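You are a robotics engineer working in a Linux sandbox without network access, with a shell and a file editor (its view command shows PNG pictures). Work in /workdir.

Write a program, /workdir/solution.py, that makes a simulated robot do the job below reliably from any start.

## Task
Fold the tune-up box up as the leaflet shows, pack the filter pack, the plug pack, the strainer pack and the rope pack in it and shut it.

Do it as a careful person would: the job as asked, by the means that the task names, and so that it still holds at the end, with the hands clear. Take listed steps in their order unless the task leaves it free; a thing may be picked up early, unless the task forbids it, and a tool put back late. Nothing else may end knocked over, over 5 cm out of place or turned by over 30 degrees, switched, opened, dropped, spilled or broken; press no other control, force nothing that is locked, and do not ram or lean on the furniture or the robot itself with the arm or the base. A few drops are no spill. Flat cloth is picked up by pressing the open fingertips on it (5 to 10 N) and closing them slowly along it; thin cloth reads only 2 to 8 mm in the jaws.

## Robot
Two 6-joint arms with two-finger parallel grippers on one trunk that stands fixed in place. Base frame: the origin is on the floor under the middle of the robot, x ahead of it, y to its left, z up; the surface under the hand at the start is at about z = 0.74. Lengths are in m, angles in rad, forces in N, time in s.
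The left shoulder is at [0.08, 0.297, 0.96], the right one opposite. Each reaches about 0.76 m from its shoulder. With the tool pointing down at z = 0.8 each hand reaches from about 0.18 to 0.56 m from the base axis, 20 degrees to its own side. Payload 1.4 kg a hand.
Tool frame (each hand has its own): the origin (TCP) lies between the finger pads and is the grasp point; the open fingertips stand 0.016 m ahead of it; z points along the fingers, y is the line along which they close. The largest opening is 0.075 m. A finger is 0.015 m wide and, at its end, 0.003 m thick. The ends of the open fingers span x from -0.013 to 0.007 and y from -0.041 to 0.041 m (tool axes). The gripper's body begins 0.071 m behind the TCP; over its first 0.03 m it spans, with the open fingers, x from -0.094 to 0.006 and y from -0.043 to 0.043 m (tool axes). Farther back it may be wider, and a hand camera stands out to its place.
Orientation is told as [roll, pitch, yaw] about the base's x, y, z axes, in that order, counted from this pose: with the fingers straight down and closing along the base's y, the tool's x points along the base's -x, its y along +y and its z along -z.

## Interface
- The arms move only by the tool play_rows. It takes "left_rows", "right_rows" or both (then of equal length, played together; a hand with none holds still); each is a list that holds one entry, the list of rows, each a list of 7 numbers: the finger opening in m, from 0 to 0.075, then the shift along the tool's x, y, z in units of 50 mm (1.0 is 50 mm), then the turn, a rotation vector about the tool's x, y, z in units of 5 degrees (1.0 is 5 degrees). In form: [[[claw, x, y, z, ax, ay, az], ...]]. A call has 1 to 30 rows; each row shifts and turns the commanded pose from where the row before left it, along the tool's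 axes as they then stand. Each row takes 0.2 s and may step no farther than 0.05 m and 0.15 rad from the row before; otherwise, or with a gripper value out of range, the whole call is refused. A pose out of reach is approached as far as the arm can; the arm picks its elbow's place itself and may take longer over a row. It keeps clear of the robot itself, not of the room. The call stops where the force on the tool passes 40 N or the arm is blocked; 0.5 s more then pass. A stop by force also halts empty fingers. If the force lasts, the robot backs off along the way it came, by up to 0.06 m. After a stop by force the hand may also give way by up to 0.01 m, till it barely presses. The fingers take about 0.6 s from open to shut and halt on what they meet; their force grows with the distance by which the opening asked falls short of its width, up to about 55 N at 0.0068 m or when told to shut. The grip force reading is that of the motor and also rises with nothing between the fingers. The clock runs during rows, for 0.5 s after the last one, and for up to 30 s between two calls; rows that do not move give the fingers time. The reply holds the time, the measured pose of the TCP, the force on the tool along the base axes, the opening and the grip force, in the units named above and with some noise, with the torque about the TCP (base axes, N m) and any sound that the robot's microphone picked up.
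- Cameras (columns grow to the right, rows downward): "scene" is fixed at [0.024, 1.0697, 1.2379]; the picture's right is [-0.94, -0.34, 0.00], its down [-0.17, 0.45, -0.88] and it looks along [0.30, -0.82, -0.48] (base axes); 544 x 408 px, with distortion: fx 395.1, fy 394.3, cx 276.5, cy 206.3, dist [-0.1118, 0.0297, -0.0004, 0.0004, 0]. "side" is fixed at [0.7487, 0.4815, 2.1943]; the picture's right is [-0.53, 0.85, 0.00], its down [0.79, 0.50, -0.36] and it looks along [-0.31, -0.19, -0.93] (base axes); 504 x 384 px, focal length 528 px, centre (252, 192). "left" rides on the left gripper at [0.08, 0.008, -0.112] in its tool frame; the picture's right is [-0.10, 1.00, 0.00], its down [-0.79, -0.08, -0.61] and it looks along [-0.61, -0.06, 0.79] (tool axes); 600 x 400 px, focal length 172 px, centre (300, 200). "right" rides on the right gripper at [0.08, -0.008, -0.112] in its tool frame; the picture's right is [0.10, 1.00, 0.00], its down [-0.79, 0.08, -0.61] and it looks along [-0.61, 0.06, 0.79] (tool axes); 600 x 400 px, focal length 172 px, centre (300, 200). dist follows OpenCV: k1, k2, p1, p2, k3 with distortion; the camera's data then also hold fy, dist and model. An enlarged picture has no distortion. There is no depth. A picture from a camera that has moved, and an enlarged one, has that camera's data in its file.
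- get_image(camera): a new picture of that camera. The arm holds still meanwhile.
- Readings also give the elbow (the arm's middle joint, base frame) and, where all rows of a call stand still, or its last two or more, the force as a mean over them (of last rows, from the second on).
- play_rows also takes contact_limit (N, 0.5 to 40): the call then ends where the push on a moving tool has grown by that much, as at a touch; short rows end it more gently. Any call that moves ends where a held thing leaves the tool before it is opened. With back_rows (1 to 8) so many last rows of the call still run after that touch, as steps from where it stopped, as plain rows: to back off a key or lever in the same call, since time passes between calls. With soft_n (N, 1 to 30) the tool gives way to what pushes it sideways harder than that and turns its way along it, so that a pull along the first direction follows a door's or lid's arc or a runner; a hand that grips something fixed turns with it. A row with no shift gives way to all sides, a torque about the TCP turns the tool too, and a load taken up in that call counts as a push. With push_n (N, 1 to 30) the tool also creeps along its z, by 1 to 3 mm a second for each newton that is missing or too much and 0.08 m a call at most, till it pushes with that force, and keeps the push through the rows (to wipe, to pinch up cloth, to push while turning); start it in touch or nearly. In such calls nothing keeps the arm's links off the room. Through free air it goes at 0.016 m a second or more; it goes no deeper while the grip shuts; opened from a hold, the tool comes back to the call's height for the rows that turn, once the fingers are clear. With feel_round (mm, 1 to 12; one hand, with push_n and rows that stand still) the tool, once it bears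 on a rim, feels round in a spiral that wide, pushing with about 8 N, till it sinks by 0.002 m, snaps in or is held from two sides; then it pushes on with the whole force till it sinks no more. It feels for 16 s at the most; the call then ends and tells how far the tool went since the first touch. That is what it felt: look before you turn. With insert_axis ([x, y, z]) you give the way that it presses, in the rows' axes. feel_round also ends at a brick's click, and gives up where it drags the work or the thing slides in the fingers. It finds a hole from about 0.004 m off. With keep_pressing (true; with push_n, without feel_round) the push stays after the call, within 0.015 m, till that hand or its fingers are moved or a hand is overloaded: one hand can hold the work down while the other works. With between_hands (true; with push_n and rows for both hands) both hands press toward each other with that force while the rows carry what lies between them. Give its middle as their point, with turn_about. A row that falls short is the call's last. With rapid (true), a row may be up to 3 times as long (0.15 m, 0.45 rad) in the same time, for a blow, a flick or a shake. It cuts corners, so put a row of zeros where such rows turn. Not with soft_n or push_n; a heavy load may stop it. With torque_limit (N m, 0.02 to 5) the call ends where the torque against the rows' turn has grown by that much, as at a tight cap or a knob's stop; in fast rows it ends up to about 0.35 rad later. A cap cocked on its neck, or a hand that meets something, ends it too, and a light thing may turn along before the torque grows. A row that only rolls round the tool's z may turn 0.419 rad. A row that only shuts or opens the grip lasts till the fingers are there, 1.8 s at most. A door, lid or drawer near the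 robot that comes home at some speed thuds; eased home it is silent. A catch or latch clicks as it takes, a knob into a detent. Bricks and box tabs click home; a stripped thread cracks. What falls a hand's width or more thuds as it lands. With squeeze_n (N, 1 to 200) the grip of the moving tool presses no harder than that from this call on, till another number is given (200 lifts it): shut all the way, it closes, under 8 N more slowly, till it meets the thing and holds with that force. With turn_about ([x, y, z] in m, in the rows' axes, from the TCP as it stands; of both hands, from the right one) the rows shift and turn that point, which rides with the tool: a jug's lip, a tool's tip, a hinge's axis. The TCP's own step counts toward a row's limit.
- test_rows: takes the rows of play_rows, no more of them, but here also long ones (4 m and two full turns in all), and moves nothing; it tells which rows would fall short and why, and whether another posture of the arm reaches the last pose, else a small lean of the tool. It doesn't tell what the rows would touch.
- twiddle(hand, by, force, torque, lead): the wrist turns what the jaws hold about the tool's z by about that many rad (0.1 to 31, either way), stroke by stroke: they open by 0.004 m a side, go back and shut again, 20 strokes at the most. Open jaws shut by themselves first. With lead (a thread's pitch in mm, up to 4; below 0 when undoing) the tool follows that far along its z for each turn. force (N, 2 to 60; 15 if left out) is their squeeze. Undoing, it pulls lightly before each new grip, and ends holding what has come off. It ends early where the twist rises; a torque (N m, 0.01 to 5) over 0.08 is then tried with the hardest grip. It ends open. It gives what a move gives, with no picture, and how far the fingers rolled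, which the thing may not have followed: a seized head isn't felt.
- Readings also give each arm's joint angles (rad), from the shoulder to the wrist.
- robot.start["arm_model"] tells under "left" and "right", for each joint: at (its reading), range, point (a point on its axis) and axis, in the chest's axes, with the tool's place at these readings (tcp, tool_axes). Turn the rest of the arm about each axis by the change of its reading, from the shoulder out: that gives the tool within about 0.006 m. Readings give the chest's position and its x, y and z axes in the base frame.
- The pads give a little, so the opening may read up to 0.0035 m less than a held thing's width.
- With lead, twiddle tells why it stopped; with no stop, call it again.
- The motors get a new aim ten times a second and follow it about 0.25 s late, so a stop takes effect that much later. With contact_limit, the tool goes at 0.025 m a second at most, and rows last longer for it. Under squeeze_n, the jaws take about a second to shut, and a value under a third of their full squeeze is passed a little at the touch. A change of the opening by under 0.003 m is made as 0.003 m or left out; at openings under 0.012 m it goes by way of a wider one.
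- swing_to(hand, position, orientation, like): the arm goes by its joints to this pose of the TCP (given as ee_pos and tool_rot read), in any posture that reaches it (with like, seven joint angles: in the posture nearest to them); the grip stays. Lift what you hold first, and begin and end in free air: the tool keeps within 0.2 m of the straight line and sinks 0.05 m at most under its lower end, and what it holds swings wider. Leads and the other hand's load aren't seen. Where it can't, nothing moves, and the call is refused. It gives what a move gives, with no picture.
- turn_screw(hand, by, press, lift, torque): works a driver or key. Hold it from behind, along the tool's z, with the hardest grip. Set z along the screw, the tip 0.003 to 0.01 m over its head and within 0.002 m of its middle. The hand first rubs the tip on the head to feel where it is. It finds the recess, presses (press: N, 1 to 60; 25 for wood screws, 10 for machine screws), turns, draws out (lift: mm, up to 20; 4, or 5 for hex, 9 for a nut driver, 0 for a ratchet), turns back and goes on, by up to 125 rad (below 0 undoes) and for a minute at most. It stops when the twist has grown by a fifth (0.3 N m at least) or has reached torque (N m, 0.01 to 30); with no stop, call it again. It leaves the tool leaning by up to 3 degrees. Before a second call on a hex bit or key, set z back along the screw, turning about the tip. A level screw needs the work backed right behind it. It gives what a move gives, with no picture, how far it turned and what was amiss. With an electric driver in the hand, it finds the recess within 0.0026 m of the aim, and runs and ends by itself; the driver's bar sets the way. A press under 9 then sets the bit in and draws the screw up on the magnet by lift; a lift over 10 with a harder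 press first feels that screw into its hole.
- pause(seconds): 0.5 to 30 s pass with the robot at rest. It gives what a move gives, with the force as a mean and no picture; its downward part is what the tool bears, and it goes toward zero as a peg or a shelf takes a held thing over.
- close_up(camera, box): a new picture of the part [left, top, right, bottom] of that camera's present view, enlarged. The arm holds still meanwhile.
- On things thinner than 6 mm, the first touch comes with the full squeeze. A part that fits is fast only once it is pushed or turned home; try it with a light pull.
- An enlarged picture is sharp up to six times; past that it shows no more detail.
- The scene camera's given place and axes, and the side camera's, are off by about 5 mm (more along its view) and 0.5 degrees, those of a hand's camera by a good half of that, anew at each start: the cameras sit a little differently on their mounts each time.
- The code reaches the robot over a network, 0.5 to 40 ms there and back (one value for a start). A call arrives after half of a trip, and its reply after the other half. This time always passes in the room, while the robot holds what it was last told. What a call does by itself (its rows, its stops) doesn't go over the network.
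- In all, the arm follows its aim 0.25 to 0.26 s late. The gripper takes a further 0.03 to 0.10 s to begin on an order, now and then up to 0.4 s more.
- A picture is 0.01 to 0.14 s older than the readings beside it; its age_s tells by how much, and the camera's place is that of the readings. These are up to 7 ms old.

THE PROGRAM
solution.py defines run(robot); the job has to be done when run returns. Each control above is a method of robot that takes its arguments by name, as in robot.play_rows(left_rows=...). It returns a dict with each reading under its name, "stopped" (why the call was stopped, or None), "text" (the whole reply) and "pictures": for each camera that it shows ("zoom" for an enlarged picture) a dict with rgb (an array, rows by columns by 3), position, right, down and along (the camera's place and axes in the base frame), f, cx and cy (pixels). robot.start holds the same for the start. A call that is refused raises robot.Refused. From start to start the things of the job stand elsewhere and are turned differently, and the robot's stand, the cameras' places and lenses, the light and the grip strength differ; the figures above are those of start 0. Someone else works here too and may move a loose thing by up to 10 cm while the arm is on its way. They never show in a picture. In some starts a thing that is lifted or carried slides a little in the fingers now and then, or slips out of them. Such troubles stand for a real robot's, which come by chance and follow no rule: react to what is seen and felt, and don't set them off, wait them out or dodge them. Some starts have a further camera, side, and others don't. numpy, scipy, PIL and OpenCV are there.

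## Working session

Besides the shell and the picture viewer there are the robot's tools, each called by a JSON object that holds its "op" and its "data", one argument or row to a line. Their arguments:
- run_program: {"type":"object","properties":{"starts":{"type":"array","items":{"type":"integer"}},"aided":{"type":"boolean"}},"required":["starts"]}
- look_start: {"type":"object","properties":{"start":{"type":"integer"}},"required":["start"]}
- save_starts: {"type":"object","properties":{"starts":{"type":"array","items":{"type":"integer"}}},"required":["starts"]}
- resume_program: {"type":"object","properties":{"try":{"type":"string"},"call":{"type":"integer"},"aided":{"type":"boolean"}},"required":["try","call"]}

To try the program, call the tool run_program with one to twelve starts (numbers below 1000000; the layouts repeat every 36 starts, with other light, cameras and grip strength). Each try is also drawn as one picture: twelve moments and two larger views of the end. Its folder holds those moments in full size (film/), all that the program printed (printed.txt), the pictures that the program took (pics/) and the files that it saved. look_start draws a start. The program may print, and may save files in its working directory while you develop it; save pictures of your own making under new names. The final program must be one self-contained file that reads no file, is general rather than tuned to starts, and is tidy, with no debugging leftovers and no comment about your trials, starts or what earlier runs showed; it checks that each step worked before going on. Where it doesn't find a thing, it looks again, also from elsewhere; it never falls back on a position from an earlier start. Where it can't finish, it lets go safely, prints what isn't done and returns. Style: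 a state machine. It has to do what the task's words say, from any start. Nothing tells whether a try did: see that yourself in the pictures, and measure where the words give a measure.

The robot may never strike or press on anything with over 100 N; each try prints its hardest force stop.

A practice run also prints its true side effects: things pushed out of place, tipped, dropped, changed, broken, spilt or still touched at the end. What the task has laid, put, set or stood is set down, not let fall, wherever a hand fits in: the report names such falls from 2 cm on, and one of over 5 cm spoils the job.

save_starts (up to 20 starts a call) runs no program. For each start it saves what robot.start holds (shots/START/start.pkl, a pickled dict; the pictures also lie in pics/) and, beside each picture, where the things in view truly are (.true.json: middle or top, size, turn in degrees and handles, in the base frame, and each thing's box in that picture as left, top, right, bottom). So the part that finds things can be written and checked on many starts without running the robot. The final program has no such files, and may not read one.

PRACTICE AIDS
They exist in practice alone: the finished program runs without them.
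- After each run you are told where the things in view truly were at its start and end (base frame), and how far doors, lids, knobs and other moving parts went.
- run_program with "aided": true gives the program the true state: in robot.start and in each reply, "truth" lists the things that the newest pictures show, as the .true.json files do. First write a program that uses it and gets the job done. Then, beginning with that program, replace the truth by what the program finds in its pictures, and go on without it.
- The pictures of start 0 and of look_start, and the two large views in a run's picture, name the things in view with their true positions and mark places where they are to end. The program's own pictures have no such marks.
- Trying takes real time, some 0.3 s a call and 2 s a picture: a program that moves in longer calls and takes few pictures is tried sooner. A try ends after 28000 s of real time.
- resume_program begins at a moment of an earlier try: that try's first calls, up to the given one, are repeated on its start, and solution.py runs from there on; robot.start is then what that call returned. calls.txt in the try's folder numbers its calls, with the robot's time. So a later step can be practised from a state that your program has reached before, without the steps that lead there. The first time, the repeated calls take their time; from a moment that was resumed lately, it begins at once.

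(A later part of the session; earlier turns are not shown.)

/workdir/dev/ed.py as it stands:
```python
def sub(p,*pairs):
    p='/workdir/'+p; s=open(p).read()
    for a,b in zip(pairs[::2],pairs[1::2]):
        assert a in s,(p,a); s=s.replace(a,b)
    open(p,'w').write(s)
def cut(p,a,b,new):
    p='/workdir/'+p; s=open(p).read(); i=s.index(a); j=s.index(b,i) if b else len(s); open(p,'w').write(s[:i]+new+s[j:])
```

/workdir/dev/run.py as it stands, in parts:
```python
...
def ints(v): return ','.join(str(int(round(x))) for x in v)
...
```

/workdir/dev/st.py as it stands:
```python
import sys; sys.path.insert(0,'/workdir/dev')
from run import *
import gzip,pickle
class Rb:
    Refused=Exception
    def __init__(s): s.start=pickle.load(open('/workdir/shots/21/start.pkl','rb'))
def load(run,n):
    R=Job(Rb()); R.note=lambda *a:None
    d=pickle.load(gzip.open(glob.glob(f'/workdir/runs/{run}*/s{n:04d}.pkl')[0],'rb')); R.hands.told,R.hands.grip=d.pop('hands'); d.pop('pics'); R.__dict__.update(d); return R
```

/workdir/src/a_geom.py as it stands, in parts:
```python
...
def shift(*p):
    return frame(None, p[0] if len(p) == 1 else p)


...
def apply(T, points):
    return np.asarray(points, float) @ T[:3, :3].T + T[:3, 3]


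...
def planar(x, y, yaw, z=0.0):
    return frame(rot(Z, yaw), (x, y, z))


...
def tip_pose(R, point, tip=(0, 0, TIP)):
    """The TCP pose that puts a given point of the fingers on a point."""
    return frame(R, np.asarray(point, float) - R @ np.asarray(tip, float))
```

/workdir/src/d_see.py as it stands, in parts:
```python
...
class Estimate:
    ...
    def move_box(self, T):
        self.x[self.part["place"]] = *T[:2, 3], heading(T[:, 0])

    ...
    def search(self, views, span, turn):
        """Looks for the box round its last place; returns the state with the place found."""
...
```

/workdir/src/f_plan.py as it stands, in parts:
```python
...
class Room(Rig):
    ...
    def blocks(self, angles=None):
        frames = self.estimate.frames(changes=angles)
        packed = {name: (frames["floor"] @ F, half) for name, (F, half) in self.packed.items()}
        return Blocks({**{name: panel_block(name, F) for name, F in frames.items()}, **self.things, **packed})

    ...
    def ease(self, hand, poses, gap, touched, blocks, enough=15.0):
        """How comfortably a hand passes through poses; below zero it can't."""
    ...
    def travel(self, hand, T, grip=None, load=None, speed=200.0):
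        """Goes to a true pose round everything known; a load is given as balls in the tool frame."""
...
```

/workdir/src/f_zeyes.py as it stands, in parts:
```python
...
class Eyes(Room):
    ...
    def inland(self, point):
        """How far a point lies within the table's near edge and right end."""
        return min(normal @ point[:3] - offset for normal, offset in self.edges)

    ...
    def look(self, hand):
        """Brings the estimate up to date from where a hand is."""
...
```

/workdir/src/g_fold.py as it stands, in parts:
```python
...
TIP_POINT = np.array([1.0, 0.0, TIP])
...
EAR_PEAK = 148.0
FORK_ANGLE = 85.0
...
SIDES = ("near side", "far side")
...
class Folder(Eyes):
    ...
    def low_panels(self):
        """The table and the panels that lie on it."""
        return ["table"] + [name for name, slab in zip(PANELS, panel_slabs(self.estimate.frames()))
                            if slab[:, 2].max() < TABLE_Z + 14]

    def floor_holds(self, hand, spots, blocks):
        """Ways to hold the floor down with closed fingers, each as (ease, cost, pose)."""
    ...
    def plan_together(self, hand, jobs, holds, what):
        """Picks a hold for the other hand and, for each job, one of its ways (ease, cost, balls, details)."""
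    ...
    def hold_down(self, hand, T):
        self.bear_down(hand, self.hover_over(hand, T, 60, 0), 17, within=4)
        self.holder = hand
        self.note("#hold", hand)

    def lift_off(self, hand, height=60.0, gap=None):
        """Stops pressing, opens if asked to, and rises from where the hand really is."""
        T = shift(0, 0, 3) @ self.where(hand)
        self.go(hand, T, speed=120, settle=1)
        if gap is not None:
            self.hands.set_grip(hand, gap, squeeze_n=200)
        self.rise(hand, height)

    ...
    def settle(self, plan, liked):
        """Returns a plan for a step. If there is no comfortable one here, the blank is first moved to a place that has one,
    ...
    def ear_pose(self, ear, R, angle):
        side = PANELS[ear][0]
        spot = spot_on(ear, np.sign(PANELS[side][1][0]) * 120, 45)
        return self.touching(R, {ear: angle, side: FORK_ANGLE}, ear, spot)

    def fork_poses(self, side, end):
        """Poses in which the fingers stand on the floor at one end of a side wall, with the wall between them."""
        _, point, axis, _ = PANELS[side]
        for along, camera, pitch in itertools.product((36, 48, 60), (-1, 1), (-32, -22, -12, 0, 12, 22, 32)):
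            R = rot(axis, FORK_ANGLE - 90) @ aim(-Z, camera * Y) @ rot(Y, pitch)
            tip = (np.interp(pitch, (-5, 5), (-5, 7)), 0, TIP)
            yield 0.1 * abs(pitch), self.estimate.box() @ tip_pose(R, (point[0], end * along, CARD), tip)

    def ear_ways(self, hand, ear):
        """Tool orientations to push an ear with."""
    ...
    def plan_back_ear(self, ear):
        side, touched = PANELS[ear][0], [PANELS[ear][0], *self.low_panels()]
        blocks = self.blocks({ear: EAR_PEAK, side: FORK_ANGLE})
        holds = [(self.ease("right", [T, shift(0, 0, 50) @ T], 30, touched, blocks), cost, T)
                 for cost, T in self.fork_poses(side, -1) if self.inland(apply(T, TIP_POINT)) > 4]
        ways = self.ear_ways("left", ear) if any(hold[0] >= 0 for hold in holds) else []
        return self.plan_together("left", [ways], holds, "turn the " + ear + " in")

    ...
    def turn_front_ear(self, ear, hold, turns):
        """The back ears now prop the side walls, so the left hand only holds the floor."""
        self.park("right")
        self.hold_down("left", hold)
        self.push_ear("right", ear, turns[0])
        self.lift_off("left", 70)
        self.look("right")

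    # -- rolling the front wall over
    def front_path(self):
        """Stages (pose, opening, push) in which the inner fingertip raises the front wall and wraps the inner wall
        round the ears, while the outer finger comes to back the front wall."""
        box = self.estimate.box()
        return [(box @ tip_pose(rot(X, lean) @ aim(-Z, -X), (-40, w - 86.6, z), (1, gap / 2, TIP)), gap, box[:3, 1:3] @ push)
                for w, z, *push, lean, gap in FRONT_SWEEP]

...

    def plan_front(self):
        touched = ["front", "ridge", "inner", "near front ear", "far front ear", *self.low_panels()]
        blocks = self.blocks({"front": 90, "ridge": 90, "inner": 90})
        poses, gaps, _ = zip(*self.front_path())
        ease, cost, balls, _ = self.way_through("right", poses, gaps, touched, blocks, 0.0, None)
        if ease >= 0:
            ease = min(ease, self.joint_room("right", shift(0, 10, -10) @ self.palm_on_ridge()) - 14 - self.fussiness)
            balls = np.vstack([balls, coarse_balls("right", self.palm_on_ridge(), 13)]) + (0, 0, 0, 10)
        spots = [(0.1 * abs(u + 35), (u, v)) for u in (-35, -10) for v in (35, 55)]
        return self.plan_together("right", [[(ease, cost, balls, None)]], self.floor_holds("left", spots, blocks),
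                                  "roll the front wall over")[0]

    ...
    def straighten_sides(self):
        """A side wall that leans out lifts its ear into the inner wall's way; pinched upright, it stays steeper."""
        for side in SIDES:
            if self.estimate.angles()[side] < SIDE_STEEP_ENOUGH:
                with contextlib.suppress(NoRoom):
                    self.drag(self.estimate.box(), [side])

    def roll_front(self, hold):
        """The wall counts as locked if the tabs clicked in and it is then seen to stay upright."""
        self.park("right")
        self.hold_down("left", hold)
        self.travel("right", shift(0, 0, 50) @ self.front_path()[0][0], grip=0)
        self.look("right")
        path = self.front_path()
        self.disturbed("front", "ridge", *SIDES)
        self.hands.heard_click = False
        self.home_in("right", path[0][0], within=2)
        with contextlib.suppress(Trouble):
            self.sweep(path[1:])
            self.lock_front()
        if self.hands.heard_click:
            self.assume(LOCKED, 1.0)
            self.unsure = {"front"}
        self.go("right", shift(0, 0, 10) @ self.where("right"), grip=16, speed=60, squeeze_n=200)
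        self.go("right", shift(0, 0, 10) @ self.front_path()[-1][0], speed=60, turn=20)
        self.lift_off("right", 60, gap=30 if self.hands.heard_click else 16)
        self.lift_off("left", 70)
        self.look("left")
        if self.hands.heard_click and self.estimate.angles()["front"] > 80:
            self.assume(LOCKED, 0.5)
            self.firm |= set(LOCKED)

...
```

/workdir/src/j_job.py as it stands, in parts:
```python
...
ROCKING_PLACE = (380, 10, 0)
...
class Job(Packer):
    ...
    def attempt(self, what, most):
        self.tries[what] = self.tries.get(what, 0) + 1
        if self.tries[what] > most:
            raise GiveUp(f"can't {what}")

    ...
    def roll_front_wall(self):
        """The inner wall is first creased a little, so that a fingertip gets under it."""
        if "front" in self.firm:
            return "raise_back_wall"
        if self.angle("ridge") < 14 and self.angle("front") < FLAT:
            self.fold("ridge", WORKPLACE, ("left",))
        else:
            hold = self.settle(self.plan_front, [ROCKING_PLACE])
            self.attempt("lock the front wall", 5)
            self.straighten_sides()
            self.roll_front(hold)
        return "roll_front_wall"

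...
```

```bash
cd /workdir; cp -r src /tmp/src_pinch; python3 - <<'E'
import sys; sys.path.insert(0,'dev')
from ed import sub,cut
sub('src/g_fold.py','''    def plan_front(self):
        touched''','''    def plan_front(self, side=None):
        """The left hand holds the floor down, or stands astride a side wall."""
        touched''')
sub('src/g_fold.py','''        return self.plan_together("right", [[(ease, cost, balls, None)]], self.floor_holds("left", spots, blocks),
                                  "roll the front wall over")[0]''','''        holds = self.forks("left", side, 1, blocks) if side else self.floor_holds("left", spots, blocks)
        return self.plan_together("right", [[(ease, cost, balls, None)]], holds, "roll the front wall over")[0], side''')
sub('src/g_fold.py','''    def fork_poses(self, side, end):
        """Poses in which the fingers stand on the floor at one end of a side wall, with the wall between them."""
        _, point, axis, _ = PANELS[side]
''','''    def forks(self, hand, side, end, blocks):
        """Ways to stand the fingers on the floor at one end of a side wall, with the wall between them."""
        _, point, axis, _ = PANELS[side]
        touched, holds = [side, *self.low_panels()], []
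''')
sub('src/g_fold.py','''            yield 0.1 * abs(pitch), self.estimate.box() @ tip_pose(R, (point[0], end * along, CARD), tip)
''','''            T = self.estimate.box() @ tip_pose(R, (point[0], end * along, CARD), tip)
            if self.inland(apply(T, TIP_POINT)) > 4:
                holds.append((self.ease(hand, [T, shift(0, 0, 50) @ T], 30, touched, blocks), 0.1 * abs(pitch), T))
        return holds
''')
cut('src/g_fold.py','''        side, touched = PANELS[ear][0], [PANELS[ear][0], *self.low_panels()]''','''        ways = self.ear_ways("left", ear)''','''        side = PANELS[ear][0]
        holds = self.forks("right", side, -1, self.blocks({ear: EAR_PEAK, side: FORK_ANGLE}))
''')
sub('src/g_fold.py','''    def roll_front(self, hold):''','''    def roll_front(self, hold, side):''','''        self.hold_down("left", hold)
        self.travel("right", shift(0, 0, 50) @ self.front_path()''','''        (self.fork if side else self.hold_down)("left", hold)
        self.travel("right", shift(0, 0, 50) @ self.front_path()''','''        self.lift_off("left", 70)
        self.look("left")
        if self.hands.heard_click''','''        self.lift_off("left", 70, gap=30 if side else None)
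        self.look("left")
        if self.hands.heard_click''')
sub('src/j_job.py','''            hold = self.settle(self.plan_front, [ROCKING_PLACE])
            self.attempt("lock the front wall", 5)
            self.straighten_sides()
            self.roll_front(hold)''','''            way = self.settle(lambda: self.plan_front("near side"), [ROCKING_PLACE])
            self.attempt("lock the front wall", 5)
            self.roll_front(*way)''')
E
cat > /tmp/t.py <<'E'
import sys; sys.path.insert(0,'/workdir/dev')
from st import *
R=load('132_start204',470); R.note=lambda *a:print('   ',a[0]) if 'roll' in a[0] else None
for place in [(380,10,0),(380,60,-5),(400,50,0),(420,50,0),(360,0,0),(440,50,10),(400,100,0),(400,25,-20),(400,25,20)]:
    R.estimate.move_box(planar(*place,TABLE_Z)); print(place)
    for side in (None,*SIDES):
        try: T,_=R.plan_front(side); print('      ',side,ints((inv(R.estimate.box())@T)[:3,3]),ints(100*T[:3,0]))
        except NoRoom: pass
E
OMP_NUM_THREADS=1 python3 /tmp/t.py; ls runs/132_start201/s02*.pkl
```

```text
(380, 10, 0)
    #best roll the front wall over: 7.6
       None -32,59,18 -48,-84,25
    #best roll the front wall over: 7.2
       near side -98,47,16 3,93,-37
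    #best roll the front wall over: -99.0
(380, 60, -5)
    #best roll the front wall over: 5.8
       None -32,59,18 -48,-84,25
    #best roll the front wall over: 6.4
       near side -98,56,18 10,97,-21
    #best roll the front wall over: -99.0
(400, 50, 0)
    #best roll the front wall over: -99.0
    #best roll the front wall over: -99.0
    #best roll the front wall over: -99.0
(420, 50, 0)
    #best roll the front wall over: -99.0
    #best roll the front wall over: -99.0
    #best roll the front wall over: -99.0
(360, 0, 0)
    #best roll the front wall over: 8.8
       None -34,42,17 -87,44,-23
    #best roll the front wall over: 11.1
       near side -98,47,16 3,93,-37
    #best roll the front wall over: -99.0
(440, 50, 10)
    #best roll the front wall over: -99.0
    #best roll the front wall over: -99.0
    #best roll the front wall over: -99.0
(400, 100, 0)
    #best roll the front wall over: -99.0
    #best roll the front wall over: -99.0
    #best roll the front wall over: -99.0
(400, 25, -20)
    #best roll the front wall over: -99.0
    #best roll the front wall over: -99.0
    #best roll the front wall over: -99.0
(400, 25, 20)
    #best roll the front wall over: -99.0
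    #best roll the front wall over: -99.0
    #best roll the front wall over: -99.0
runs/132_start201/s0216.pkl
runs/132_start201/s0232.pkl
runs/132_start201/s0273.pkl
```

{"op": "resume_program", "data": {
  "try": "131_start204",
  "call": 488,
  "aided": true
}}

```text
start 204: the program ran to its end; ended at 1004 s after 137 calls; force stops 3, the hardest at 44 N; side effects: none; picture: runs/134_start204/film.png
truly, at the start (base frame, m): tune-up box middle [0.481, 0.108, 0.741], turned 16.0 degrees; filter pack middle [0.257, 0.05, 0.753], turned 6.0 degrees; tune-up box inside top [0.48, 0.11, 0.743], turned 16.0 degrees; plug pack middle [0.332, -0.136, 0.752], turned -16.0 degrees; strainer pack middle [0.432, -0.168, 0.754], turned -71.0 degrees; rope pack middle [0.636, -0.144, 0.752], turned 87.0 degrees; tune-up box left back ear middle [0.332, 0.184, 0.741], turned to 0.0 degrees (shut 90.0, open 0.0); tune-up box left side middle [0.362, 0.075, 0.741], turned to 0.0 degrees (shut 90.0, open 0.0); tune-up box left front ear middle [0.392, -0.033, 0.741], turned to -0.0 degrees (shut 90.0, open 0.0); tune-up box left lid wing middle [0.312, 0.295, 0.741], turned to 0.0 degrees (shut 90.0, open 0.0); tune-up box back wall middle [0.45, 0.217, 0.741], turned to -0.0 degrees (shut 90.0, open 0.0); tune-up box inner wall middle [0.527, -0.058, 0.741], turned to -0.0 degrees (shut 90.0, open 0.0); tune-up box wall top middle [0.519, -0.03, 0.741], turned to -0.0 degrees (shut 90.0, open 0.0); tune-up box lid middle [0.421, 0.322, 0.741], turned to 0.0 degrees (shut 90.0, open 0.0); tune-up box front wall middle [0.511, -0.001, 0.741], turned to -0.0 degrees (shut 90.0, open 0.0); tune-up box lid flap middle [0.394, 0.421, 0.741], turned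 to 0.0 degrees (shut 90.0, open 0.0)
truly, at the end (base frame, m): tune-up box middle [0.349, -0.025, 0.742], turned -4.0 degrees; filter pack middle [0.498, -0.355, 0.753], turned 90.0 degrees; tune-up box inside top [0.349, -0.024, 0.743], turned -4.0 degrees; plug pack middle [0.379, -0.404, 0.752], turned 0.0 degrees; strainer pack middle [0.264, -0.405, 0.754], turned -180.0 degrees; rope pack middle [0.602, -0.379, 0.752], turned 1.0 degrees; tune-up box inner wall middle [0.341, -0.135, 0.799], turned to 86.1 degrees (shut 90.0, open 0.0); tune-up box left front ear middle [0.268, -0.108, 0.774], turned to 80.6 degrees (shut 90.0, open 0.0); tune-up box front wall middle [0.341, -0.132, 0.759], turned to 41.7 degrees (shut 90.0, open 0.0); tune-up box wall top middle [0.339, -0.153, 0.78], turned to 12.5 degrees (shut 90.0, open 0.0); tune-up box left side middle [0.247, -0.018, 0.767], turned to 76.8 degrees (shut 90.0, open 0.0); tune-up box left back ear middle [0.281, 0.066, 0.774], turned to 83.4 degrees (shut 90.0, open 0.0); tune-up box right front ear middle [0.415, -0.115, 0.773], turned to 88.3 degrees (shut 90.0, open 0.0); tune-up box right side middle [0.45, -0.033, 0.768], turned to 79.7 degrees (shut 90.0, open 0.0); tune-up box back wall middle [0.357, 0.088, 0.742], turned to -0.0 degrees (shut 90.0, open 0.0); tune-up box right back ear middle [0.428, 0.057, 0.773], turned to 81.3 degrees (shut 90.0, open 0.0)
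truly, parts that move: tune-up box left back ear turns from 90 (shut) to 0 (open) degrees: 0 at the start, 0 to 85 on the way, 83.4 at the end; tune-up box left side turns from 90 (shut) to 0 (open) degrees: 0 at the start, 0 to 90.8 on the way, 76.8 at the end; tune-up box left front ear turns from 90 (shut) to 0 (open) degrees: -0 at the start, -0 to 120.3 on the way, 80.6 at the end; tune-up box left lid wing turns from 90 (shut) to 0 (open) degrees: 0 at the start, 0 to 0.2 on the way, 0.2 at the end; tune-up box back wall turns from 90 (shut) to 0 (open) degrees: -0 at the start, -0.1 to 0.1 on the way, -0 at the end; tune-up box inner wall turns from 90 (shut) to 0 (open) degrees: -0 at the start, -0 to 144.6 on the way, 86.1 at the end; tune-up box wall top turns from 90 (shut) to 0 (open) degrees: -0 at the start, -0 to 30.7 on the way, 12.5 at the end; tune-up box lid turns from 90 (shut) to 0 (open) degrees: 0 at the start, 0 to 0.1 on the way, -0 at the end
roll_front_wall: the arm was stopped: out of reach
END roll_front_wall 607
```

```bash
cd /workdir; d=$(ls -dt runs/*/ | head -1); echo $d; cut -c1-200 $d/log.txt | grep -v "sight\|off by"
```

```text
runs/134_start204/
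[473] 828s adopted {R=5 I=59 nS=77 nBE=85 fBE=82} <moved 0,0,0> | l -159,321,176 F=1,1,0 g=22.0/0N | r -93,-461,178 F=2,0,0 g=38.0/0N
[473] 828s RECOVER 
[476] 828s fit s+l+r 130 0.86 d=-5,3,0
[476] 828s    v118 at 380,61,-5 F=50 R=32/5 I=33/59 nS=77/77 fS=82
[480] 828s == roll_front_wall
[480] 828s best roll the front wall over: 4.9
[483] 836s fit l+s 24 0.95 d=0,0,0 {F=53 nFE=81}
[483] 836s    v124 at 380,61,-5 F=49/53 R=32/5 I=33/59 nS=77/77 fS=80
[488] 844s touched 0 {nS=80} <moved 2,1,1> | l -97,54,4 F=-2,0,13 g=5.0/0N
[489] 845s pressed | l -98,55,4 F=0,-1,20 g=5.0/0N
[489] 845s fork | l -98,55,4 F=0,-1,20 g=5.0/0N
[491] 848s fit r 0 0.64 d=3,25,1 {fFE=88}
[491] 848s    v125 at 382,86,-4 R=32/5 I=33/59 ERR -5,27,0
[494] 852s sweep 0 -39,-103,4 | r -39,-189,4 F=-1,-2,1 g=0.0/42N
[495] 853s sweep -3 -39,-98,19 | r -39,-185,19 F=2,0,-2 g=0.0/42N
[496] 854s sweep -4 -40,-88,39 | r -40,-174,39 F=2,1,-2 g=0.0/42N
[497] 855s sweep -4 -40,-71,59 | r -40,-161,56 F=1,0,-2 g=10.0/0N
[498] 857s sweep -5 -40,-44,81 {F=57} | r -40,-143,72 F=0,-1,-1 g=30.0/0N
[499] 858s sweep -4 -40,-11,94 | r -40,-117,80 F=-2,-2,0 g=48.0/0N
[500] 859s sweep -4 -40,19,93 {F=73 R=9 I=86 nFE=86 fS=80} | r -40,-90,77 F=-2,-2,4 g=56.0/0N
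[501] 860s sweep -3 -40,42,87 {F=91 I=89 nS=83 nFE=111 fFE=94} | r -40,-70,71 F=-2,-2,12 g=59.4/0N
[502] 862s sweep -6 -40,46,79 {R=12} | r -41,-68,66 F=1,-3,25 g=59.2/0N
[503] 863s sweep -9 -42,41,69 | r -42,-71,61 F=2,1,22 g=52.8/0N
[504] 864s sweep -10 -43,37,61 | r -43,-74,56 F=1,0,27 g=49.2/0N
[505] 865s sweep -10 -43,29,54 {nS=85} | r -43,-78,51 F=1,2,28 g=40.8/0N
[506] 866s sweep -9 -43,22,50 | r -43,-82,49 F=1,2,28 g=33.8/0N
[507] 867s sweep -9 -43,9,48 {I=91} | r -43,-88,48 F=2,2,29 g=20.6/0N
[508] 869s shut | r -45,-96,47 F=3,-2,29 g=0.8/0N
[511] 873s down 0 {I=98 nS=88 nFE=107 fFE=92} <moved -2,-1,-1> | r -60,-82,45 F=12,1,31 g=12.4/0N
[512] 874s work {I=101} <moved -2,-2,-1> | r -70,-78,47 F=11,2,25 g=12.4/0N
[513] 875s work {I=104 nFE=104 fS=82} | r -73,-81,45 F=5,1,20 g=0.0/7N
[514] 876s work {F=89 R=16 I=109 nS=85 nFE=90 fFE=90} <moved -2,-1,-1> | r -83,-74,36 F=1,4,21 g=12.4/0N
[515] 878s work {R=21 I=112} | r -88,-70,25 F=2,6,17 g=12.4/0N
[516] 883s work {I=117} | r -89,-77,19 F=-3,5,12 g=0.6/3N
[517] 884s work {R=27 I=120} | r -90,-70,5 F=0,5,13 g=12.0/0N
[518] 886s work {R=31 I=122 nS=86} | r -95,-70,1 F=6,2,23 g=12.4/0N
[519] 887s work {R=29 I=125} <moved -1,-3,-1> | r -97,-73,2 F=8,4,21 g=0.0/5N
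[520] 888s work {R=25} | r -102,-69,-2 F=15,3,28 g=12.6/0N
[521] 889s work <moved -2,-2,-2> | r -105,-69,-4 F=16,1,31 g=12.6/0N
[522] 890s work {I=127} <moved -2,-2,-1> | r -109,-73,-3 F=11,0,28 g=0.0/5N
[523] 891s work {R=23} <moved -3,-1,-1> | r -114,-70,-4 F=14,0,34 g=12.6/0N
[524] 892s    !! stopped in row 2 (right hand): the force passed its limit at 40 N (the reading {I=125} | r -113,-64,5 F=2,-1,12 g=12.8/0N
[530] 899s    !! out of reach {F=53 R=13 I=75 nS=82 nFE=82 nBE=83 fFE=87} <moved 8,-11,4> | r -41,-90,79 F=0,0,-1 g=15.8/0N
[530] 899s RECOVER the arm was stopped: out of reach
[533] 902s    !! out of reach | r -40,-90,81 F=1,0,0 g=37.8/0N
[541] 914s fit s+l+r 130 0.84 d=17,-53,-2 <moved 21,-7,2>
[541] 914s    v128 at 400,32,-6 F=55/52 R=40/13 I=43/75 nS=74/82 fS=83/80
[544] 914s == roll_front_wall
[544] 914s best roll the front wall over: -99.0
[544] 914s best take hold of the blank: 15.0
[544] 914s best roll the front wall over: -99.0
[544] 914s best take hold of the blank: 15.0
[544] 914s best roll the front wall over: -99.0
[544] 914s best take hold of the blank: 15.0
[544] 914s best roll the front wall over: -99.0
[544] 914s best take hold of the blank: 15.0
[544] 914s best roll the front wall over: -99.0
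[544] 914s best take hold of the blank: 13.8
[544] 914s best roll the front wall over: 0.1
[544] 914s best take hold of the blank: 13.8
[547] 925s fit l+s 24 0.78 d=0,0,0 {nS=77 fS=80}
[547] 925s    v133 at 399,32,-6 F=51/52 R=43/13 I=44/75 nS=103/77 fS=79/80
[549] 930s gripped {nS=90 nFE=87} <moved -5,1,0> | l -101,41,30 F=0,-2,2 g=2.4/24N
[552] 934s dragged <moved -37,-31,6> | l -140,-7,30 F=0,0,0 g=2.4/24N
[556] 936s fit l+s 24 0.69 d=-3,2,0 {nS=77 nFE=81}
[556] 936s    v135 at 357,3,0 R=42/13 I=46/75 nS=103/77 fS=79/80
[556] 936s best roll the front wall over: 5.6
[558] 940s fit l 0 0.47 d=0,0,0
[558] 940s    v136 at 357,3,0 R=42/13 I=46/75 nS=103/77
[559] 940s fit l+s 24 0.77 d=0,0,0
[559] 940s    v137 at 357,2,0 R=41/13 I=46/75 nS=103/77
[564] 947s touched 0 {nS=81} <moved 3,1,1> | l -96,41,5 F=-3,3,12 g=4.8/0N
[565] 948s pressed | l -98,44,4 F=0,-1,13 g=5.0/1N
[565] 948s fork | l -98,44,4 F=0,-1,13 g=5.0/1N
[567] 950s fit r 0 0.78 d=0,19,0
[567] 950s    v138 at 357,21,1 R=41/13 I=46/74 nS=101/80 ERR -6,21,0
[570] 954s sweep 0 -41,-104,4 | r -41,-190,4 F=-1,1,-1 g=0.0/43N
[571] 956s sweep -2 -41,-99,19 | r -41,-186,19 F=2,0,-2 g=0.0/42N
[572] 957s sweep -2 -40,-87,38 | r -40,-173,38 F=1,0,-1 g=0.0/43N
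[573] 958s sweep -3 -41,-72,59 | r -41,-162,56 F=1,-1,0 g=10.0/0N
[574] 960s sweep -3 -40,-43,83 | r -40,-142,74 F=-1,0,0 g=30.0/0N
[575] 961s sweep -3 -41,-10,93 | r -41,-117,80 F=-2,-1,-1 g=48.0/0N
[576] 962s sweep -3 -42,17,91 {F=60 R=15 I=91 nFE=83} | r -42,-93,75 F=0,-1,2 g=56.0/0N
[577] 963s sweep -1 -42,43,89 {F=82 nS=85 nFE=114 fS=85 fFE=117} | r -42,-69,73 F=-1,-1,16 g=59.2/0N
[578] 965s sweep -4 -43,49,82 {F=86 nS=87 nFE=120 fS=88 fFE=123} | r -43,-64,68 F=1,0,23 g=59.2/0N
[579] 966s sweep -9 -44,46,72 | r -44,-67,63 F=0,0,28 g=55.2/0N
[580] 967s sweep -10 -44,40,64 {I=89 fFE=120} | r -44,-70,59 F=0,1,27 g=47.2/0N
[581] 968s sweep -10 -45,13,53 {F=61 R=19 I=98 nFE=86 fFE=87} | r -45,-94,52 F=2,1,27 g=40.6/0N
[582] 969s sweep 0 -46,7,49 | r -46,-96,50 F=3,0,26 g=33.6/1N
[583] 970s sweep 0 -47,-1,49 | r -46,-98,49 F=2,0,29 g=32.6/16N
[584] 976s shut {F=59} | r -46,-98,49 F=3,0,29 g=32.4/22N
[585] 977s    !! stopped in row 1 (right hand): the force passed its limit at 44 N (the reading {F=43 I=100 nFE=83 fFE=83} | r -45,-100,53 F=2,1,5 g=27.8/0N
[587] 980s down 0 {F=32 R=20 I=120 nS=91 nFE=96 fS=82 fFE=94} <moved -11,-7,-6> | r -67,-109,39 F=14,-4,29 g=12.8/0N
[589] 984s work {I=130 nS=87 fS=92 fFE=97} <moved -10,-7,-3> | r -87,-109,34 F=-3,3,13 g=12.6/0N
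[590] 986s work | r -84,-108,33 F=-5,0,12 g=2.4/28N
[591] 987s work {I=139 nFE=94} <moved 0,-2,1> | r -87,-108,23 F=1,4,28 g=13.0/0N
[592] 988s work {I=142} | r -89,-109,17 F=2,4,29 g=13.2/0N
[593] 990s work {F=34} | r -89,-111,17 F=0,1,29 g=2.6/29N
[594] 991s work {I=144 fFE=95} | r -89,-110,15 F=2,6,36 g=12.2/0N
[595] 992s work | r -89,-110,15 F=1,4,37 g=12.4/0N
[596] 993s work | r -89,-112,14 F=-1,2,40 g=2.8/28N
[597] 994s    !! stopped in row 2 (right hand): the force passed its limit at 42 N (the reading | r -86,-107,21 F=-1,0,18 g=12.4/0N
[607] 1004s fit l+s 24 0.73 d=-11,-43,-5 {F=42 R=12 I=86 nS=77 nFE=81 fS=80 fFE=88} <moved 7,-9,3>
[607] 1004s    v140 at 346,-22,-4 F=94/42 R=42/12 I=41/86 nS=102/77 fS=79/80
[607] 1004s END roll_front_wall
```

```bash
cd /workdir; rm -rf src; cp -r /tmp/src_pinch src; cat > /tmp/jumps.py <<'E'
import glob,re,numpy as np
rows=[];sw=[]
for f in sorted(glob.glob('runs/1[123][0-9]_*/log.txt')):
    L=open(f).read().split('\n'); st=None
    for i,l in enumerate(L):
        m=re.search(r'== (\w+)',l)
        if m: st=m[1]
        m=re.search(r'fit (\S+) (\d+) (\S+) d=(-?\d+),(-?\d+),(-?\d+)',l)
        if m and m[2]=='0':
            d=np.hypot(int(m[4]),int(m[5])); rows.append((d,float(m[3]),f[5:-8],st,l[:60],L[i+1][12:120]))
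            if any('sweep' in x for x in L[i+1:i+4]): sw.append((f[5:-8],l[10:70],L[i+1][12:120]))
d=np.array([r[0] for r in rows]); s=np.array([r[1] for r in rows]); print(len(d),np.percentile(d,[50,90,99]),np.percentile(s,[1,5,20,50]))
for r in rows:
    if r[0]>6.5: print(*r[2:])
print()
for r in sw: print(*r)
E
python3 /tmp/jumps.py | cut -c1-190; sed -n '/    def fit(self/,/    def fit_fingertips/p' src/d_see.py; grep -n "^FOUND" src/d_see.py; sed -n '/^def agreement/,/^def /p' src/d_see.py
```

```text
2008 [1.         3.         9.82351606] [0.7407 0.84   0.92   0.97  ]
110_start0 survey [34] 52s fit l 0 0.98 d=-8,0,0 v21 at 400,338,24  ERR -15,9,2
110_start0 turn_ears [438] 686s fit r 0 0.71 d=-8,-6,0   v115 at 385,54,1 nS=99/77 ERR -19,1,1
110_start0 turn_ears [447] 699s fit l 0 0.97 d=6,-3,-1   v116 at 391,51,0 nS=99/81
110_start0 turn_ears [458] 731s fit r 0 0.99 d=6,-3,0   v119 at 390,51,-2 
110_start0 turn_ears [477] 776s fit l 0 0.95 d=7,-1,0   v123 at 389,53,-3 
110_start0 turn_ears [502] 828s fit r 0 0.86 d=-7,3,0   v128 at 381,56,-3 nS=108/74 nFE=63/79 ERR -10,6,0
110_start0 turn_ears [512] 858s fit l 0 0.96 d=9,-3,0   v131 at 390,52,-3 
110_start0 roll_front_wall [529] 897s fit l 0 0.90 d=14,-7,0   v135 at 396,47,-2 
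110_start4 turn_ears [319] 499s fit l 0 0.82 d=10,0,0   v76 at 423,65,20 
112_start13 pack [902] 1467s fit r 0 0.95 d=5,-10,2    v188 at 392,-36,2 nBE=93/86
112_start29 survey [48] 86s fit l 0 0.86 d=4,-9,0 v28 at 510,174,13  ERR 11,5,1
112_start4 survey [42] 68s fit r 0 0.95 d=-4,9,0 v26 at 303,102,1 
112_start4 turn_ears [332] 521s fit r 0 0.96 d=-7,0,0   v82 at 395,55,18 
112_start4 turn_ears [339] 531s fit l 0 0.94 d=8,2,0   v83 at 403,57,19 
118_start10 turn_ears [318] 537s fit r 0 0.83 d=-2,-10,0   v78 at 374,132,-6 nS=97/80 ERR -5,-12,0
118_start10 turn_ears [328] 549s fit l 0 0.93 d=0,12,0   v79 at 374,144,-7 nS=96/80
118_start12 pack [824] 1335s fit r 0 0.83 d=-7,0,0    v151 at 380,4,0 R=80/88 I=99/92 ERR -9,-2,0
118_start12 pack [843] 1366s fit r 0 0.87 d=10,3,0    v156 at 390,7,0 R=80/88 I=99/92
118_start14 turn_ears [404] 696s fit r 0 0.63 d=14,0,0   v98 at 410,51,-1  ERR 17,1,0
118_start28 turn_ears [421] 703s fit r 0 0.99 d=-1,-7,0   v102 at 398,41,-1  ERR 8,-2,0
118_start6 turn_ears [402] 635s fit r 0 0.93 d=19,-1,0   v92 at 412,54,1  ERR 21,3,0
118_start8 raise_sides [193] 328s fit l 0 0.90 d=6,-3,0   v56 at 471,155,14 fS=50/43 ERR 10,-1,-1
121_start38 turn_ears [382] 608s fit r 0 0.89 d=-8,-13,0   v86 at 385,41,-2 nS=95/81 ERR -16,-15,-1
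121_start38 turn_ears [392] 621s fit l 0 1.00 d=3,6,-1   v87 at 388,47,-3 nS=95/80
121_start51 turn_ears [404] 678s fit r 0 0.82 d=18,0,0   v92 at 426,53,-1  ERR 14,0,0
121_start51 turn_ears [421] 720s fit r 0 0.92 d=7,0,0   v96 at 416,55,-1 
121_start55 turn_ears [365] 576s fit r 0 1.00 d=-1,-7,0   v87 at 417,41,-1 
121_start55 turn_ears [374] 589s fit l 0 0.96 d=-1,7,0   v88 at 416,48,-2 
121_start58 set_tray_down [753] 1247s fit l 0 0.78 d=0,-7,0    v137 at 354,-28,-1 nW=105/94
128_start77 raise_sides [305] 480s fit r 0 0.80 d=0,-7,0   v88 at 416,0,-21 nS=100/79
128_start77 turn_ears [437] 664s fit l 0 0.94 d=9,-5,0   v113 at 424,0,-20  ERR 9,0,0
128_start77 roll_front_wall [565] 917s fit l 0 0.92 d=6,-5,0   v147 at 416,49,-9 
130_start101 roll_front_wall [466] 818s fit r 0 0.92 d=-7,-2,0   v108 at 373,-26,0  ERR 9,5,1
130_start101 pack [871] 1461s fit r 0 0.88 d=5,10,1    v175 at 387,-14,1 R=80/88 I=99/92 ERR 14,10,1
130_start102 turn_ears [387] 615s fit r 0 0.97 d=0,-8,0   v92 at 401,49,0  ERR 12,-7,0
130_start102 turn_ears [397] 630s fit l 0 1.00 d=0,7,0   v93 at 401,56,0  ERR 13,0,0
130_start103 turn_ears [530] 815s fit l 0 0.98 d=-7,0,-1   v149 at 391,49,-1 
130_start104 turn_ears [377] 608s fit r 0 0.84 d=2,-10,0   v82 at 396,46,0 nS=98/80 ERR 11,2,0
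130_start104 turn_ears [386] 621s fit l 0 1.00 d=3,11,0   v83 at 398,57,0 nS=98/80 ERR 13,13,0
130_start104 turn_ears [397] 653s fit l 0 0.70 d=7,-1,0   v86 at 400,56,0 nS=97/80 ERR 17,11,0
130_start104 turn_ears [405] 666s fit r 0 0.98 d=-7,0,0   v87 at 393,56,0 nS=97/80 ERR 10,11,0
130_start104 roll_front_wall [433] 738s fit l 0 0.99 d=11,-6,0   v94 at 404,51,0  ERR 21,6,0
130_start104 pack [881] 1432s fit r 0 0.94 d=3,10,0    v165 at 402,-15,0 R=80/88 I=99/92 nW=103/92 ERR 10,7,0
132_start201 turn_ears [408] 653s fit l 0 0.92 d=-7,0,-1   v97 at 407,46,-2  ERR -10,0,-2
134_start204 roll_front_wall [491] 848s fit r 0 0.64 d=3,25,1 {fFE=88}   v125 at 382,86,-4 R=32/5 I=33/59 ERR -5,27,0
134_start204 roll_front_wall [567] 950s fit r 0 0.78 d=0,19,0   v138 at 357,21,1 R=41/13 I=46/74 nS=101/80 ERR -6,21,0

110_start0 s fit r 0 0.96 d=0,-1,0    v148 at 392,30,-9 R=7/-0 I=9/18 ERR -8,1,0
110_start1  fit r 0 0.88 d=1,2,0   v103 at 397,29,-10 R=8/2 I=10/16
110_start2  fit r 0 0.97 d=-2,1,0   v127 at 391,54,-9 R=8/0 I=10/18 ERR -10,-1,0
110_start6  fit r 0 0.96 d=0,-2,0   v142 at 376,2,1 
112_start13  fit r 0 0.77 d=-1,-1,0   v128 at 378,-1,1 R=8/0 I=10/19
112_start2  fit r 0 0.94 d=-1,1,0   v121 at 375,-1,0 R=9/2 I=10/17 ERR -9,0,0
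112_start29  fit r 0 0.92 d=0,-3,0   v114 at 378,1,1 R=8/0 I=11/20 ERR 8,2,1
112_start3  fit r 0 0.96 d=-3,0,0   v95 at 373,4,0 nBE=109/86
112_start35  fit r 0 0.94 d=-3,0,0   v133 at 380,7,1 R=6/0 I=10/16
112_start4  fit r 0 0.90 d=4,0,0   v105 at 379,57,0 R=8/1 I=10/18 nBE=104/86
112_start5  fit r 0 0.91 d=-1,-1,0   v109 at 438,2,-9 R=8/1 I=9/17
112_start9  fit r 0 0.96 d=-1,1,0   v113 at 372,7,1 R=8/2 I=8/16
113_start2  fit r 0 0.94 d=-2,1,0   v121 at 373,2,0 R=9/2 I=10/17 ERR -10,-1,0
114_start2  fit r 0 0.93 d=-1,1,0   v121 at 375,1,1 R=9/2 I=10/17 ERR -10,0,0
118_start1  fit r 0 0.91 d=-3,0,0   v108 at 374,-23,1 
118_start10  fit r 0 0.92 d=-1,0,0   v97 at 363,4,0 R=8/0 I=8/17
118_start11  fit r 0 0.93 d=1,2,0   v105 at 361,2,0 R=9/1 I=10/20 fFE=84/75
118_start12  fit r 0 0.97 d=3,-1,0   v104 at 398,2,0 
118_start14  fit r 0 0.98 d=-4,-1,0   v117 at 374,2,1 R=9/-0 I=8/19
118_start28  fit r 0 0.95 d=0,-3,0   v112 at 376,-1,0  ERR 8,2,0
118_start35  fit r 0 0.95 d=-3,1,0   v117 at 375,-21,2 R=8/1 I=10/17
118_start6  fit r 0 0.92 d=-2,1,0   v110 at 373,-23,1 R=8/2 I=10/17
118_start7  fit r 0 0.98 d=0,-1,0   v108 at 375,3,1 R=7/0 I=10/17
118_start8  fit r 0 0.98 d=-2,2,0   v103 at 379,0,0 R=8/2 I=9/18 fFE=81/74
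121_start38  fit r 0 0.95 d=1,0,0   v109 at 383,51,-3 R=8/2 I=9/16 ERR -8,-5,0
121_start39  fit r 0 0.97 d=-2,-1,0   v109 at 377,3,1 R=9/0 I=10/19
121_start40  fit r 0 0.92 d=2,-2,0   v106 at 381,53,0 
121_start51  fit r 0 0.95 d=-2,0,0   v110 at 376,3,0 R=8/1 I=11/18
121_start52  fit r 0 0.94 d=-1,0,0   v124 at 379,3,0 R=8/1 I=9/17
121_start53  fit r 0 0.97 d=0,0,0   v98 at 379,1,0  ERR 7,3,0
121_start55  fit r 0 0.91 d=-2,0,0   v106 at 378,-2,0 I=10/16
121_start56  fit r 0 0.93 d=-2,1,0   v106 at 375,-23,0 I=10/17
121_start57  fit r 0 0.95 d=-3,1,0   v101 at 377,3,1 R=9/0 I=10/20 ERR -11,-2,0
121_start58  fit r 0 0.96 d=-1,1,0   v95 at 392,55,-1 R=7/0 I=9/18 ERR -10,0,1
121_start59  fit r 0 0.93 d=-1,0,0   v141 at 408,19,-10 R=7/1 I=9/17 ERR 12,-5,0
128_start77  fit r 0 0.97 d=-3,-1,0   v151 at 409,47,-10 R=9/1 I=9/20
130_start101  fit r 0 0.92 d=-7,-2,0   v108 at 373,-26,0  ERR 9,5,1
130_start102  fit r 0 0.99 d=0,-2,0   v111 at 363,-1,0 R=8/1 I=9/19 ERR 11,-3,1
130_start103 s fit r 0 0.96 d=0,-1,0    v167 at 375,0,1 R=8/1 I=10/18
130_start104  fit r 0 0.99 d=-2,-1,0   v101 at 389,-20,-10 R=8/1 I=10/19 ERR 10,7,0
132_start201  fit r 0 0.99 d=1,0,0   v112 at 407,44,-1 I=8/15 ERR -8,0,0
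132_start204  fit r 0 0.82 d=-3,-1,0   v117 at 374,1,0 I=10/16 ERR -8,1,0
133_start204  fit r 0 0.96 d=0,-1,0   v128 at 374,61,-5 R=32/5 I=35/59
134_start204  fit r 0 0.64 d=3,25,1 {fFE=88}   v125 at 382,86,-4 R=32/5 I=33/59 ERR -5,27,0
134_start204  fit r 0 0.78 d=0,19,0   v138 at 357,21,1 R=41/13 I=46/74 nS=101/80 ERR -6,21,0
    def fit(self, views, x):
        """Takes in the box's contour from pictures, starting from a guess of the state.

        Returns the share of the contour that was found in place."""
        P = self.P
        for widest in (18, 12, 8, 5, 3, 2.5):
            J, offsets, found, reach, plain = [], [], [], [], []
            for view in views:
                view.pose = self.camera(view, x)
                panels, points, pixels, normals = outline_in(view, self.frames(x))
                clear = sample(view.hidden, pixels[:, None])[:, 0] < 0.1 if len(pixels) else np.zeros(0, bool)
                if clear.sum() < 5:
                    continue
                J.append(self._jacobian(view, x, panels[clear], points[clear], normals[clear]))
                reach.append(np.clip(3 * np.sqrt(np.sum(J[-1] @ self.P * J[-1], 1)), 2.5, widest))
                edges = find_card_edges(view, pixels[clear], normals[clear], reach[-1], view.hidden)
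                offsets.append(edges[0])
                found.append(edges[1])
                plain.append(edges[1] | is_plain(view, pixels[clear], normals[clear], self.box(x)[:3, 3]))
            if not J:
                return 0.0
            J, offsets, found, reach, plain = (np.concatenate(a) for a in (J, offsets, found, reach, plain))
            start, rest = x, offsets
            for scale in (1.0, 0.5, 0.25, 0.15):
                weights = found / (1 + (rest / np.maximum(scale * reach, 0.7)) ** 2) ** 2
                x, P = self._solve(start, J, offsets, weights)
                rest = offsets - J @ (x - start)
        share = np.sum(found & (abs(rest) < 1.2)) / max(plain.sum(), 30)
        if share >= FOUND:
            self.x, self.P = x, P
        for view in views:
            view.pose = self.camera(view)
        return share

    def fit_fingertips(self, view, gap):
9:FOUND = 0.6                     # the share of its contour that has to be seen in place for the box to count as found
def agreement(view, frames, panel=""):
    """How well the box's silhouette covers card, in square millimetres; an ear also counts by its cut edge."""
    scale = np.linalg.norm(frames["floor"][:3, 3] - view.pose[:3, 3]) / view.f[0]
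    score = scale ** 2 * np.sum(silhouette(view, panel_slabs(frames)) * (view.card - 0.5) * (1 - view.hidden))
    return score + (1e4 * flutes(view, frames[panel], panel) if panel.endswith(" ear") else 0.0)


def is_plain(view, pixels, normals, middle):
```

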